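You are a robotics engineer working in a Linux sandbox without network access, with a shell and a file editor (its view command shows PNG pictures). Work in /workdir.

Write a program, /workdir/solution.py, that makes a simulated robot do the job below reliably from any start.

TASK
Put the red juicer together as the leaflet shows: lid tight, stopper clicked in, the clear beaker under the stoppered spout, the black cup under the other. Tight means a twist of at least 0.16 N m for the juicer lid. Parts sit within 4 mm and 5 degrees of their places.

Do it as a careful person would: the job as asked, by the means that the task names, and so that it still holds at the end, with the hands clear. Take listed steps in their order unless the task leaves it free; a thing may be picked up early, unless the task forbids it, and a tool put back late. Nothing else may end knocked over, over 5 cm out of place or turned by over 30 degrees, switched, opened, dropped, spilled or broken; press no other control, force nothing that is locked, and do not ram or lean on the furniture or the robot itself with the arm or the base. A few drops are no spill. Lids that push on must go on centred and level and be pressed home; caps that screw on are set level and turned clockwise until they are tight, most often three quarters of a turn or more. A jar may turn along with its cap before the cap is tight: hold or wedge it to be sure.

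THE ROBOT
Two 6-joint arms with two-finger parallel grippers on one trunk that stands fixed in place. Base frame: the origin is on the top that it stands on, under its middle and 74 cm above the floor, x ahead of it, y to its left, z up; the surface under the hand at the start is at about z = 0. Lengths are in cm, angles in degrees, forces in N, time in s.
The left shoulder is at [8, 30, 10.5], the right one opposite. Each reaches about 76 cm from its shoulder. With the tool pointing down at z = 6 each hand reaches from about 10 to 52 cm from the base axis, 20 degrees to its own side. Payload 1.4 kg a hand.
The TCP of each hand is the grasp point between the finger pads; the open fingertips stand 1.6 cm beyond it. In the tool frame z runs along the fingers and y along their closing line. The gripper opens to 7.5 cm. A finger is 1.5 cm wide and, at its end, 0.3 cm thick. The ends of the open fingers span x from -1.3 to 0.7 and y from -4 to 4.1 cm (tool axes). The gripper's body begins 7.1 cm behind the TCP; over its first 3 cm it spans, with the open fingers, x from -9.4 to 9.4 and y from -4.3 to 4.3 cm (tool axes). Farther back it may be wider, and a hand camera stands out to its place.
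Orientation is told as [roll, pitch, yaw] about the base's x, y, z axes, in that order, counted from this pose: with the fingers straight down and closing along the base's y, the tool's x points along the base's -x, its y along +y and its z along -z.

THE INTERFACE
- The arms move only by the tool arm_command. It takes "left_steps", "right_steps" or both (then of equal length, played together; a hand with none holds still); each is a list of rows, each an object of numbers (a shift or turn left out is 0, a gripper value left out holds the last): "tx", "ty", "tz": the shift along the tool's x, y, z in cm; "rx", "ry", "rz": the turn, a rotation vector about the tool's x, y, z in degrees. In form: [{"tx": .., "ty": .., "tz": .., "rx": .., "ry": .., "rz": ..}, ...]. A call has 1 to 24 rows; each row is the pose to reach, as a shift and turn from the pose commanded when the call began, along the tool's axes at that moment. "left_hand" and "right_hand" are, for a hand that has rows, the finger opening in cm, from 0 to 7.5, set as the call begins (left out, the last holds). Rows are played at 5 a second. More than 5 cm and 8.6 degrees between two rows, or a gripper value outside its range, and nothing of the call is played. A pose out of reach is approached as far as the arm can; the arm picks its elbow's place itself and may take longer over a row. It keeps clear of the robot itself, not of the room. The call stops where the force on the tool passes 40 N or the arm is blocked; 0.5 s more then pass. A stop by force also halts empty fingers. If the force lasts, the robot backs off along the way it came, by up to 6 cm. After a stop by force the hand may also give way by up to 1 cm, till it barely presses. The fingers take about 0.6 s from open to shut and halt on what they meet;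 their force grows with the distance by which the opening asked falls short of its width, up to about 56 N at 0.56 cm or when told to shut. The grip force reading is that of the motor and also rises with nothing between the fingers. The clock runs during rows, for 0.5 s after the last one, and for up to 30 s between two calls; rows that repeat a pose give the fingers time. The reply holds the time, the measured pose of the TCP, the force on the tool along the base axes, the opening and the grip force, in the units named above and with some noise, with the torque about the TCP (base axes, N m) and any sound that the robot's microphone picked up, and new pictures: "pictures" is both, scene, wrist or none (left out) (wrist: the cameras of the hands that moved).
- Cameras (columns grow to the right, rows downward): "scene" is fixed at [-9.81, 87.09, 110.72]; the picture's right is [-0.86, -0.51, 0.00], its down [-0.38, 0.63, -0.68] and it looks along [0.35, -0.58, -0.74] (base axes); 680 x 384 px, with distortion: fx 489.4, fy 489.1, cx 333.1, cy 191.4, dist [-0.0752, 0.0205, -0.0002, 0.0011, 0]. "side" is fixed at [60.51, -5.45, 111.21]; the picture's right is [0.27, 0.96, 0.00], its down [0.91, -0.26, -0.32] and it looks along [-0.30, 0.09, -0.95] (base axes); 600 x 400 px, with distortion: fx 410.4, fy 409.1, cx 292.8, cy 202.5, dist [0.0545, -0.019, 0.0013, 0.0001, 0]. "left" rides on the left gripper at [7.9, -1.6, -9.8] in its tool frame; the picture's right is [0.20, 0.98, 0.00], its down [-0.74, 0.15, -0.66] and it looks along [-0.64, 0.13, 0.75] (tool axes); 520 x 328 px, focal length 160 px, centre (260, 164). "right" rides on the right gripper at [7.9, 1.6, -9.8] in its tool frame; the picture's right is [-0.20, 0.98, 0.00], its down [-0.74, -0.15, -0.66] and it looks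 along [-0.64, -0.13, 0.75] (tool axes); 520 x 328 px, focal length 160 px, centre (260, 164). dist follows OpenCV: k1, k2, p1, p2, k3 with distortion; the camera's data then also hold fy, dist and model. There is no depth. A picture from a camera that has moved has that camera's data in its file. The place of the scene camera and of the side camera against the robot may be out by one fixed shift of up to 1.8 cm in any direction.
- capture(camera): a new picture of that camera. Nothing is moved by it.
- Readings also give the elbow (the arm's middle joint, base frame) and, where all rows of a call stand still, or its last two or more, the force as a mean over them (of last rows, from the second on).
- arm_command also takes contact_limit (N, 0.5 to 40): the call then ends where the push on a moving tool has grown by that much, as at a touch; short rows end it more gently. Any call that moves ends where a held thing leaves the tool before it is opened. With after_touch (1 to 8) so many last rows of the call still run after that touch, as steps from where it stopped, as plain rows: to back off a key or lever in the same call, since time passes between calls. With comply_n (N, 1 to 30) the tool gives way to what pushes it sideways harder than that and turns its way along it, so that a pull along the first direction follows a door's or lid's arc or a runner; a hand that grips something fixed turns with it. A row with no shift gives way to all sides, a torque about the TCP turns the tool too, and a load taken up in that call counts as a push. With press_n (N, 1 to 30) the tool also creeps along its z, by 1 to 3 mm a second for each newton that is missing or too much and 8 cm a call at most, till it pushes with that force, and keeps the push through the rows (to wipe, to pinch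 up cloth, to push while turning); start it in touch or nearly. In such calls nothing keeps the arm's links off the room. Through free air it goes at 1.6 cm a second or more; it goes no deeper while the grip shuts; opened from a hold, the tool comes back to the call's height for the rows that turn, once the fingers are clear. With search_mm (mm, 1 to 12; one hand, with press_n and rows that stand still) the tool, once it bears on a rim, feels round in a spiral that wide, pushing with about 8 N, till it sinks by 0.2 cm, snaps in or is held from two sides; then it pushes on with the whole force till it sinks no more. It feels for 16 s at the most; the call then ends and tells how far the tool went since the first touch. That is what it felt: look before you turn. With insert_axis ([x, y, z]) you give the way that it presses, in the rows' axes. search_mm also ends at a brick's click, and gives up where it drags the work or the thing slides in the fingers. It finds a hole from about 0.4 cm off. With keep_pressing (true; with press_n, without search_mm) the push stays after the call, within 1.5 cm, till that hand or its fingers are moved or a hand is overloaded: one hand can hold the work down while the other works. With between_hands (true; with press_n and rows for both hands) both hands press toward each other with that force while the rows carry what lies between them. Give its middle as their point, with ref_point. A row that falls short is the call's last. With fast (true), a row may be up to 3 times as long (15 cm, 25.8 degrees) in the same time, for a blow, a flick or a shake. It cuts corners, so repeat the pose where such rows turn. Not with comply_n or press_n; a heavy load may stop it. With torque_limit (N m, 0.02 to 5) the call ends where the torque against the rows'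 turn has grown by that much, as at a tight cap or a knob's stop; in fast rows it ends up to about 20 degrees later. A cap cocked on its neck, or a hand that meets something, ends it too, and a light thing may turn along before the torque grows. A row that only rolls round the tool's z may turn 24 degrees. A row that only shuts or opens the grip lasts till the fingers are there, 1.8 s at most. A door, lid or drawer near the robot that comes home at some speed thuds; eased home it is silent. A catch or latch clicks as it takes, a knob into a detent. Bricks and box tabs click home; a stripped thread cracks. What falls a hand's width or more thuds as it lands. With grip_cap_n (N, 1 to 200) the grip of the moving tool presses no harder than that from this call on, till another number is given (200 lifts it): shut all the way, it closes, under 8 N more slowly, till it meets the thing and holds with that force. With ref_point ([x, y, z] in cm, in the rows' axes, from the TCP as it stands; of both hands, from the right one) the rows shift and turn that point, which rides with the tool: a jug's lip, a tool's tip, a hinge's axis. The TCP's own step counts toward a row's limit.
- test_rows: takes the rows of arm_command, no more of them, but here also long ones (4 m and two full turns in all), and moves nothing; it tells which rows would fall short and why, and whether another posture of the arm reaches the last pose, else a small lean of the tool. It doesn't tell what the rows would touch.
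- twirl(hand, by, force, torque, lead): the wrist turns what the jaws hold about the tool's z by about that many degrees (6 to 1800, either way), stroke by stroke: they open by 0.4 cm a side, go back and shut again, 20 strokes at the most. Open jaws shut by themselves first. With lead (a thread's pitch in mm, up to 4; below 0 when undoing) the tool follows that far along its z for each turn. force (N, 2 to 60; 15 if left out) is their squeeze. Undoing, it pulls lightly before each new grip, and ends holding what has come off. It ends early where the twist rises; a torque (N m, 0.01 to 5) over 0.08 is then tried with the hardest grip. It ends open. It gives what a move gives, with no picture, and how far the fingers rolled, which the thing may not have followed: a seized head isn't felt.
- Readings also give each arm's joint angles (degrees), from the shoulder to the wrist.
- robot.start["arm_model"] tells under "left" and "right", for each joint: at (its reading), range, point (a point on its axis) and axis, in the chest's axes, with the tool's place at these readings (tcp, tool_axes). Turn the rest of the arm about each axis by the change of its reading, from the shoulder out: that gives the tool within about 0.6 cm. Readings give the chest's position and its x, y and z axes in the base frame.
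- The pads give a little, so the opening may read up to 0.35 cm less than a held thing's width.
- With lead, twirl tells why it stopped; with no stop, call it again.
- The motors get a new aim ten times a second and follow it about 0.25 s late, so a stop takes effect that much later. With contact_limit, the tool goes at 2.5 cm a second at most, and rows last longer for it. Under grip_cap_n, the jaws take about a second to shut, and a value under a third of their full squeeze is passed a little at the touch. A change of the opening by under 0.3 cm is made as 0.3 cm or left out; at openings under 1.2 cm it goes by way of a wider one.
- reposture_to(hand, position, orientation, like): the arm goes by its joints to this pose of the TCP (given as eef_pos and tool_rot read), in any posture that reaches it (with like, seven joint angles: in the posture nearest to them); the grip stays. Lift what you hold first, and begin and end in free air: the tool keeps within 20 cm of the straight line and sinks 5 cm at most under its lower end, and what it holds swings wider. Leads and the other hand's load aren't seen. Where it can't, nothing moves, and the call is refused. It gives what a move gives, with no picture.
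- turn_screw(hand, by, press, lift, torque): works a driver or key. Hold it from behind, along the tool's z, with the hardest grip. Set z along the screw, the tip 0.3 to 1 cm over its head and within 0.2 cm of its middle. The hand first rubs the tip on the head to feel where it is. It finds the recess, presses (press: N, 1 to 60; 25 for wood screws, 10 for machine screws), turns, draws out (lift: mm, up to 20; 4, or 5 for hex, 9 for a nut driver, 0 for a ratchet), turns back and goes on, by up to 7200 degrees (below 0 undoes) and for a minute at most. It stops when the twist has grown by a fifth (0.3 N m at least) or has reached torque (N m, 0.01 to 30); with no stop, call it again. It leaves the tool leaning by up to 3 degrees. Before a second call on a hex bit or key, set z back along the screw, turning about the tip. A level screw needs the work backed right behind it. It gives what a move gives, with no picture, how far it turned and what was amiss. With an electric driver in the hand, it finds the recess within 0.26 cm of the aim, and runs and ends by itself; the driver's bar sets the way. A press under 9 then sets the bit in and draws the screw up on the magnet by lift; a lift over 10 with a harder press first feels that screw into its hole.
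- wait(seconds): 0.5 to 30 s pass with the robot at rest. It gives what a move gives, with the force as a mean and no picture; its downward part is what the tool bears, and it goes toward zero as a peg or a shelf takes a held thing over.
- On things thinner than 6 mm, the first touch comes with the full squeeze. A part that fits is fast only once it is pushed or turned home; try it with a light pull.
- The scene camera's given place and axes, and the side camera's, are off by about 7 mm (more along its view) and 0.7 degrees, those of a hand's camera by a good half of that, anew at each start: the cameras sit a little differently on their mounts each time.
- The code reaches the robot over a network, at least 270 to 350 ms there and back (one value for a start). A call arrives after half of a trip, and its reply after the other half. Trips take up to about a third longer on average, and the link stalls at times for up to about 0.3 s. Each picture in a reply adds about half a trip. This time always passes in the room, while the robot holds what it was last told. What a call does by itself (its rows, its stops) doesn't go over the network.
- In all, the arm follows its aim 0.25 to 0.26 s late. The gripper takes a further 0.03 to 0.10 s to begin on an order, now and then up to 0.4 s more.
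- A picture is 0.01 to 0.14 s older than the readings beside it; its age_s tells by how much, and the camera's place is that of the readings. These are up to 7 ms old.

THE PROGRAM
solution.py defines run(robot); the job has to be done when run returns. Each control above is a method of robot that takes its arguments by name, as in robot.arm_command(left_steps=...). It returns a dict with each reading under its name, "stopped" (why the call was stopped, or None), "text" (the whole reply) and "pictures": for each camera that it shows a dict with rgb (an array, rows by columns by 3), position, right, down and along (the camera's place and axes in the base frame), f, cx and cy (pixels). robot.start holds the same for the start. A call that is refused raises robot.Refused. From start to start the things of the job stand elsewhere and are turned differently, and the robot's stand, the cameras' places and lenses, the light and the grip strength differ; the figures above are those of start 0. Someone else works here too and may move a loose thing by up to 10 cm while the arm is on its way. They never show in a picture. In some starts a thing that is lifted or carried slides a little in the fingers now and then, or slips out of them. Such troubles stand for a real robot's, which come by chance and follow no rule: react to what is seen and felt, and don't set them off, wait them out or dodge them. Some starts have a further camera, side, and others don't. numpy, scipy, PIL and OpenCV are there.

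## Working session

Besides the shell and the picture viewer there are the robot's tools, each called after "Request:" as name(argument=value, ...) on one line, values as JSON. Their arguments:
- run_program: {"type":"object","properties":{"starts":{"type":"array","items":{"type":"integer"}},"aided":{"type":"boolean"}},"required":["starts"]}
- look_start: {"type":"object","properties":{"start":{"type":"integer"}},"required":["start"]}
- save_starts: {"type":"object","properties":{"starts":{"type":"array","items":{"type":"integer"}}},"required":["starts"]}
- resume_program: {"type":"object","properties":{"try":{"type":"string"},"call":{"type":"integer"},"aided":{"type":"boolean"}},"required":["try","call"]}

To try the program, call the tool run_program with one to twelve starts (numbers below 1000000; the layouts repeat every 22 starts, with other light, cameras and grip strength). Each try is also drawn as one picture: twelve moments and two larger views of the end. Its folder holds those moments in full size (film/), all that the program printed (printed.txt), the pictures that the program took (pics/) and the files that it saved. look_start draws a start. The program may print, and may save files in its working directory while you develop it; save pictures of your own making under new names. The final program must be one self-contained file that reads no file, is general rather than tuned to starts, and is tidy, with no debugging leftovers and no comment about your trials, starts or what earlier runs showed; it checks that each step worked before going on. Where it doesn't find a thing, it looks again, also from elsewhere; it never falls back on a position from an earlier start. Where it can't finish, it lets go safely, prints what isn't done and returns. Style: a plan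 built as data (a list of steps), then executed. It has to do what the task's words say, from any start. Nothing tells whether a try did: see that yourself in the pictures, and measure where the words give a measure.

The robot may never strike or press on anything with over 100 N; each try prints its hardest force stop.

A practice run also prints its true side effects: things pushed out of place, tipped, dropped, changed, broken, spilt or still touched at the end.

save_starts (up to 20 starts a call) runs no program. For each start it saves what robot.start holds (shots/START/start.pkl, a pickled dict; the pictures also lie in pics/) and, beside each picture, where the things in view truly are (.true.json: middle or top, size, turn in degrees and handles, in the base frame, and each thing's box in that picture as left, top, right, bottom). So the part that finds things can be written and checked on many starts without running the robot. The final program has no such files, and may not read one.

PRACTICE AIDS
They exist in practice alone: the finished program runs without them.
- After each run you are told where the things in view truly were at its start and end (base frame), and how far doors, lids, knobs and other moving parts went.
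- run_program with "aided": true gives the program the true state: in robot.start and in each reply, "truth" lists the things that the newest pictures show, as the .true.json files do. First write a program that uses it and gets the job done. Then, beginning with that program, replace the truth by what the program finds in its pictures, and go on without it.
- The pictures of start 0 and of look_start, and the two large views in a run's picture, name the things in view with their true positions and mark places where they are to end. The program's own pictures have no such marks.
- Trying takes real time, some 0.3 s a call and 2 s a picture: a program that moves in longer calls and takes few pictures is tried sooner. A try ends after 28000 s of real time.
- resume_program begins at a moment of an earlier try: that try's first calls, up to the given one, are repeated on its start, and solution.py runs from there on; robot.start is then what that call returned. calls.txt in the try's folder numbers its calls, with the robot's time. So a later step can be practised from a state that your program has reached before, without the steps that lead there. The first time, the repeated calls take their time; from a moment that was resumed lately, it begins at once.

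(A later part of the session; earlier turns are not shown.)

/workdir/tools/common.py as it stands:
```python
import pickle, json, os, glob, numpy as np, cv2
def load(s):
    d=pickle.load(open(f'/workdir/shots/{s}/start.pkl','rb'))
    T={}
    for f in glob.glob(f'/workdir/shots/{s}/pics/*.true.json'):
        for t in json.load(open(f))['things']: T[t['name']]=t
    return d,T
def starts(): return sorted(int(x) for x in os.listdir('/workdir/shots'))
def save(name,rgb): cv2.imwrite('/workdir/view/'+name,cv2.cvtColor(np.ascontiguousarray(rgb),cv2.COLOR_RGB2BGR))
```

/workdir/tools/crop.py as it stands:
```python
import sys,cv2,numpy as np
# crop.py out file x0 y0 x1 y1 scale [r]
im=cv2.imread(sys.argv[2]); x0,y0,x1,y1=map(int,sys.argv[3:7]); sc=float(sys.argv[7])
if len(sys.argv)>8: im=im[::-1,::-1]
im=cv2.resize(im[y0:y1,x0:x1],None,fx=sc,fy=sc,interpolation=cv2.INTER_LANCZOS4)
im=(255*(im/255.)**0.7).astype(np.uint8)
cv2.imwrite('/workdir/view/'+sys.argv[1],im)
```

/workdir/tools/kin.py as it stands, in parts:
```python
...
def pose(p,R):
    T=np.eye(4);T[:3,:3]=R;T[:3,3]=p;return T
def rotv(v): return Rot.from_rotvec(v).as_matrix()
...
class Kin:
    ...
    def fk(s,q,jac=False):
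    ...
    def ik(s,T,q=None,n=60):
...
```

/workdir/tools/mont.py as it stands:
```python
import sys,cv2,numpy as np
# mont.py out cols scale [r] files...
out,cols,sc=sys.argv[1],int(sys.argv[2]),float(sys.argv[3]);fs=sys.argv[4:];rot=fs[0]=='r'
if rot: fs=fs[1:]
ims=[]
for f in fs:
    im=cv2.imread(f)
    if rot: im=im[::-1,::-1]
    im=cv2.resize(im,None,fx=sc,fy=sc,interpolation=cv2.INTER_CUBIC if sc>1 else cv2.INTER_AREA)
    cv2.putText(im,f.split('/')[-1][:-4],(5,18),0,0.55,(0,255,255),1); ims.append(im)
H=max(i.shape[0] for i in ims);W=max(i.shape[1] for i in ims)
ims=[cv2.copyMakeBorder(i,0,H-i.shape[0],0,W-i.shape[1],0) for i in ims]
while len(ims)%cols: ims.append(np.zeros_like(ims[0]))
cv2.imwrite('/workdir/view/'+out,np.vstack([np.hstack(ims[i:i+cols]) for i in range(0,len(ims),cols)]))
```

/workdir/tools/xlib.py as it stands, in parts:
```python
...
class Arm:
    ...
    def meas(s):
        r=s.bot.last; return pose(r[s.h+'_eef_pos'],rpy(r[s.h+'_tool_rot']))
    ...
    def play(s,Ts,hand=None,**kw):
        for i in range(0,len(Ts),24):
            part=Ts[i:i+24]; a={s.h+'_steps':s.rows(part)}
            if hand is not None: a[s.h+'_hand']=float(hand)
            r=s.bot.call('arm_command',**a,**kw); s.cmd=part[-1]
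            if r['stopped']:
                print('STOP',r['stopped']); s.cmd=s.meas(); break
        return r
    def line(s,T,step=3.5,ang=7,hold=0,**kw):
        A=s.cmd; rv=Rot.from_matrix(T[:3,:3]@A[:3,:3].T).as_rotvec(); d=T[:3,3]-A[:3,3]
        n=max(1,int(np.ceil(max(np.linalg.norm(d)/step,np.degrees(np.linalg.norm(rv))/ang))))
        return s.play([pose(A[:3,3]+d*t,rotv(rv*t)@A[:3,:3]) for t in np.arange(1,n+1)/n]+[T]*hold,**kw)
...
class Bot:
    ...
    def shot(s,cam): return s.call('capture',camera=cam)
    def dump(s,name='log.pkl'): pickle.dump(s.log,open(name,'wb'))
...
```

View /workdir/view/a.png

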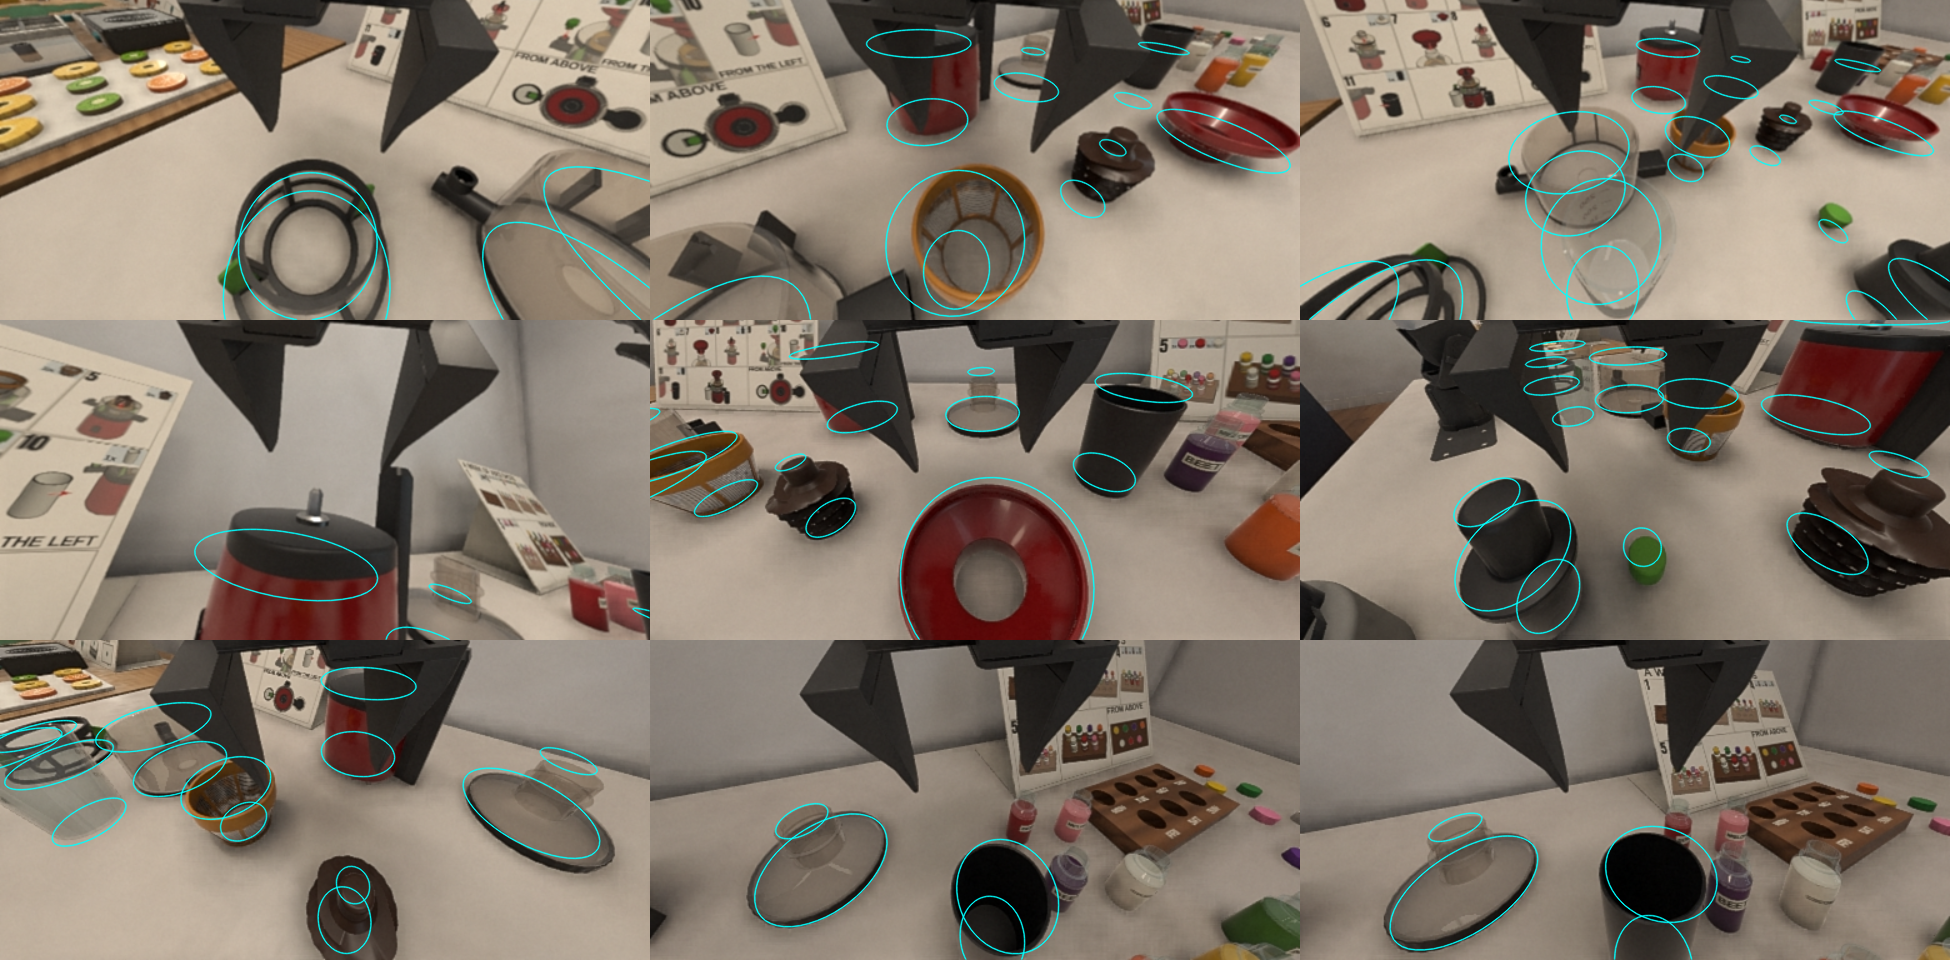

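```bash
cd /workdir; python3 - <<'EOF'
import pickle
L=pickle.load(open('runs/005_start4/log.pkl','rb'))
seen=None
for i,(n,kw,r,a,b) in enumerate(L):
    x=[(k,v) for k,v in r.items() if k not in('text','truth','pictures','taken','time_s') and not k.startswith(('left_','right_','chest')) and 'joints allow' not in k and v is not None]
    if x: print(i,x)
    d=[t['centre'] for t in r.get('truth',[]) if t['name']=='juicer drum']
    if d!=seen and d: print(i,'drum',d,r.get('left_eef_pos'),r.get('time_s')); seen=d
EOF
```

```text
0 drum [[33.2, 21.9, 3.8]] [39.93, 29.62, 14.4] 1.5
59 [('left hand out of reach, approached as far as the arm can', 'row 6 (row 6: joint 4 at its end (1 is at the shoulder); short by 0.4 cm and 5.0 degrees)')]
93 [('right hand out of reach, approached as far as the arm can', "row 2 (row 2: the arm would meet the robot's body; short by 1.1 cm and 5.0 degrees)")]
94 [('right hand out of reach, approached as far as the arm can', "row 1 (row 1: the arm would meet the robot's body; short by 1.9 cm and 0.0 degrees)")]
```

```bash
cd /workdir; cat >> tools/xlib.py <<'EOF'
CAM={'left':np.array([7.86,-1.62,-9.87]),'right':np.array([7.86,1.62,-9.85])}
def spheres(A,q):
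    T,_,P=A.K.fk(q,True)
    S=[(0,4,0,2),(0,-4,0,2),(-2,4,-4,3),(-2,-4,-4,3),(-4.4,0,-9,6),(-4.4,0,-15,5),(2,0,-11,2),(*CAM[A.h],2.5)]
    S=np.array(S,float); S[:,:3]=S[:,:3]@T[:3,:3].T+T[:3,3]
    E=[np.r_[P[2]+(P[3]-P[2])*t,5] for t in np.linspace(0,1,5)]+[np.r_[P[4],5]]
    return np.vstack([S,E])
def clearance(A,q,truth):
    S=spheres(A,q); m=(S[:,2]-S[:,3]).min()
    for t in truth:
        if t['name']=='leaflet': continue
        d=np.hypot(*(S[:,:2]-t['centre'][:2]).T)-max(t['size'][:2])/2
        m=min(m,(np.hypot(np.maximum(d,0),np.maximum(S[:,2]-t['foot_top_z'][1],0))-S[:,3]).min())
    m=min(m,(np.hypot(S[:,0]+1,S[:,1])-S[:,3]-8).min())
    m=min(m,(np.minimum(52+S[:,2]*0.45,66)-S[:,0]-S[:,3]).min())
    return m
def path_ok(A,q0,q1,truth,m=0.8):
    return all(clearance(A,q0+(q1-q0)*t,truth)>m for t in np.linspace(0.05,1,20))
def goq(A,q1,**kw):
    q0,_=A.K.ik(A.cmd,A.q()); n=1
    while True:
        Ts=[A.K.fk(q0+(q1-q0)*t) for t in np.arange(0,n+1)/n]
        if all(np.linalg.norm(a[:3,3]-b[:3,3])<4.4 and Rot.from_matrix(a[:3,:3].T@b[:3,:3]).magnitude()<np.radians(8) for a,b in zip(Ts,Ts[1:])): break
        n+=1+n//6
    r=A.play(Ts[1:]+Ts[-1:]*2,**kw)
    x=[(k,v) for k,v in r.items() if 'out of reach' in k]
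    if x: print(x); A.cmd=A.meas()
    return r
def home(A,az): return np.array([az*(-1 if A.h=='left' else 1),0,95,45,90,0.])
EOF
cat > solution.py <<'EOF'
import sys,os
sys.path.insert(0,'/workdir/tools')
from xlib import *
def run(robot):
    b=Bot(robot); rng=np.random.default_rng(int(robot.start['left_eef_pos'][2]*100))
    for A in (b.left,b.right):
        A.line(pose(A.cmd[:3,3]+[0,0,3],A.cmd[:3,:3]@rotv([0,np.radians(-15),0])))
        q=home(A,0); q[0]=A.q()[0]; goq(A,q)
    b.shot('scene'); TR=b.shot('side')['truth']+b.last['truth']+robot.start['truth']
    TR=list({t['name']:t for t in TR[::-1]}.values()); T={t['name']:t for t in TR}
    for A,names in ((b.left,['juicer drum']*7+['wiper frame']*3+['juice beaker']*3+['juicer strainer']*2+['juicer base']*4),(b.right,['juicer base']*3+['juicer lid']*4+['pusher']*2+['auger']*2+['spout stopper']*2+['hopper']*3+['pulp cup']*2)):
        O=b.right if A is b.left else b.left
        goq(O,home(O,-25 if O is b.right else 25))
        for n in names:
            c=np.array(T[n]['centre']); 
            for k in range(3000):
                q=np.array([rng.uniform(-100,100),rng.uniform(-20,80),rng.uniform(30,150),rng.uniform(-30,85),rng.uniform(30,150),rng.uniform(-110,110)])
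                d=c-A.K.pt[0]; q[0]=np.degrees(np.arctan2(d[1],d[0]))*(-1 if A.h=='left' else 1)+rng.uniform(-30,30)
                F=A.K.fk(q); v=F[:3,:3].T@(c-F[:3,3])-CAM[A.h]; dist=np.linalg.norm(v)
                want=np.array([-0.3,0.06*(1 if A.h=='left' else -1),0.95])
                if v@want/dist<0.93 or dist>max(T[n]['size'])*0.6+12+k/300: continue
                if clearance(A,q,TR)<1.5: continue
                q0=A.q(); via=home(A,0); via[0]=(q0[0]+q[0])/2
                if path_ok(A,q0,q,TR): goq(A,q,hand=rng.choice([7.5,7.5,5,2.5,0]))
                elif path_ok(A,q0,via,TR) and path_ok(A,via,q,TR): goq(A,via); goq(A,q)
                else: continue
                b.shot(A.h); b.log[-1][1]['look']=n; break
            else: print('none',n)
        via=home(A,0); via[0]=A.q()[0]; goq(A,via)
    b.dump()
EOF
```

```text
(no output)
```

Request:
run_program(starts=[0,8], aided=true)

```text
start 0: the program ran to its end; ended at 177 s after 86 calls; force stops 0; side effects: none; picture: runs/006_start0/film.png
truly, at the start (base frame, cm): juicer base middle [49.1, -4.4, 9.0], turned -102.0 degrees; juicer drum middle [42.3, 27.1, 3.8], turned -81.0 degrees; wiper frame middle [21.8, 31.4, 2.5], turned -93.0 degrees; juicer strainer middle [45.9, 9.5, 3.2], turned 85.0 degrees; auger middle [10.8, 0.5, 3.7], turned -179.0 degrees; hopper middle [21.3, -35.5, 2.6], turned 32.0 degrees; pusher middle [34.9, -2.7, 4.5], turned 76.0 degrees; juice beaker middle [25.5, 9.4, 5.3], turned 44.0 degrees; pulp cup middle [47.8, -39.8, 5.3], turned -130.0 degrees; juicer lid middle [52.0, -22.8, 3.8], turned 178.0 degrees; spout stopper middle [32.1, -26.6, 1.3], turned 60.0 degrees; leaflet middle [61.9, 29.0, 13.3], turned -90.0 degrees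; beet shot bottle middle [37.0, -51.5, 4.1], turned -121.0 degrees; berry shot bottle middle [45.5, -52.0, 4.1], turned -80.0 degrees; carrot shot bottle middle [28.5, -51.0, 4.1], turned -84.0 degrees; melon shot bottle middle [43.0, -59.2, 4.1], turned -113.0 degrees
truly, at the end (base frame, cm): juicer base middle [49.1, -4.4, 9.0], turned -102.0 degrees; juicer drum middle [42.3, 27.1, 3.8], turned -81.0 degrees; wiper frame middle [21.8, 31.4, 2.5], turned -93.0 degrees; juicer strainer middle [45.9, 9.5, 3.2], turned 85.0 degrees; auger middle [10.8, 0.5, 3.7], turned -179.0 degrees; hopper middle [21.3, -35.5, 2.6], turned 32.0 degrees; pusher middle [34.9, -2.7, 4.5], turned 76.0 degrees; juice beaker middle [25.5, 9.4, 5.3], turned 44.0 degrees; pulp cup middle [47.8, -39.8, 5.3], turned -130.0 degrees; juicer lid middle [52.0, -22.8, 3.8], turned 178.0 degrees; spout stopper middle [32.1, -26.6, 1.3], turned 60.0 degrees; berry shot bottle middle [45.5, -52.0, 4.1], turned -80.0 degrees; beet shot bottle middle [37.0, -51.5, 4.1], turned -121.0 degrees; carrot shot bottle middle [28.5, -51.0, 4.1], turned -84.0 degrees; leaflet middle [61.9, 29.0, 13.3], turned -90.0 degrees; melon shot bottle middle [43.0, -59.2, 4.1], turned -113.0 degrees
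none wiper frame
none auger

start 8: the program ran to its end; ended at 173 s after 81 calls; force stops 0; side effects: none; picture: runs/006_start8/film.png
truly, at the start (base frame, cm): juicer base middle [43.7, -6.1, 9.0], turned -95.0 degrees; juicer drum middle [42.5, 20.5, 3.8], turned -82.0 degrees; wiper frame middle [23.7, 28.0, 2.5], turned 114.0 degrees; juicer strainer middle [15.9, -6.3, 3.2], turned -140.0 degrees; auger middle [28.7, -4.9, 3.7], turned -14.0 degrees; hopper middle [23.2, -39.1, 2.6], turned 72.0 degrees; pusher middle [42.2, -19.3, 4.5], turned -129.0 degrees; juice beaker middle [24.7, 6.4, 5.3], turned -107.0 degrees; pulp cup middle [27.2, -17.2, 5.3], turned -90.0 degrees; juicer lid middle [55.6, -36.5, 3.8], turned -175.0 degrees; spout stopper middle [36.7, -27.0, 1.3], turned 33.0 degrees; leaflet middle [61.9, 24.0, 13.3], turned -90.0 degrees; beet shot bottle middle [37.0, -56.5, 4.1], turned -121.0 degrees; berry shot bottle middle [45.5, -57.0, 4.1], turned -80.0 degrees; carrot shot bottle middle [28.5, -56.0, 4.1], turned -84.0 degrees; pineapple ring middle [33.6, 62.9, 1.7], turned 111.0 degrees
truly, at the end (base frame, cm): juicer base middle [43.7, -6.1, 9.0], turned -95.0 degrees; juicer drum middle [40.7, 29.5, 3.8], turned -84.0 degrees; wiper frame middle [23.7, 28.0, 2.5], turned 114.0 degrees; juicer strainer middle [15.9, -6.3, 3.2], turned -140.0 degrees; auger middle [28.7, -4.9, 3.7], turned -14.0 degrees; hopper middle [23.2, -39.1, 2.6], turned 72.0 degrees; pusher middle [42.2, -19.3, 4.5], turned -129.0 degrees; juice beaker middle [24.7, 6.4, 5.3], turned -107.0 degrees; pulp cup middle [27.2, -17.2, 5.3], turned -90.0 degrees; juicer lid middle [55.6, -36.5, 3.8], turned -175.0 degrees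; spout stopper middle [36.7, -27.0, 1.3], turned 33.0 degrees; pineapple ring middle [33.6, 62.9, 1.7], turned 111.0 degrees; orange slice middle [33.6, 71.3, 1.7], turned 44.0 degrees; leaflet middle [61.9, 24.0, 13.3], turned -90.0 degrees; pineapple ring middle [25.2, 71.3, 1.7], turned -23.0 degrees; fruit board middle [21.0, 71.3, 0.6], turned -90.0 degrees
none juice beaker
none juicer strainer
none auger
none auger
```

```bash
ls /workdir/runs
```

```text
002_start1
004_start0
005_start4
006_start0
006_start8
```

```bash
cd /workdir/runs/006_start0/pics; F=($(ls *left.png *right.png | sort | tail -n +3)); echo ${#F[@]}; python3 /workdir/tools/mont.py a.png 4 0.96 r ${F[@]:0:20}; cd ../../006_start8/pics;  F=($(ls *left.png *right.png | sort | tail -n +3)); python3 /workdir/tools/mont.py b.png 4 0.96 r ${F[@]:0:20}
```

```text
35
```

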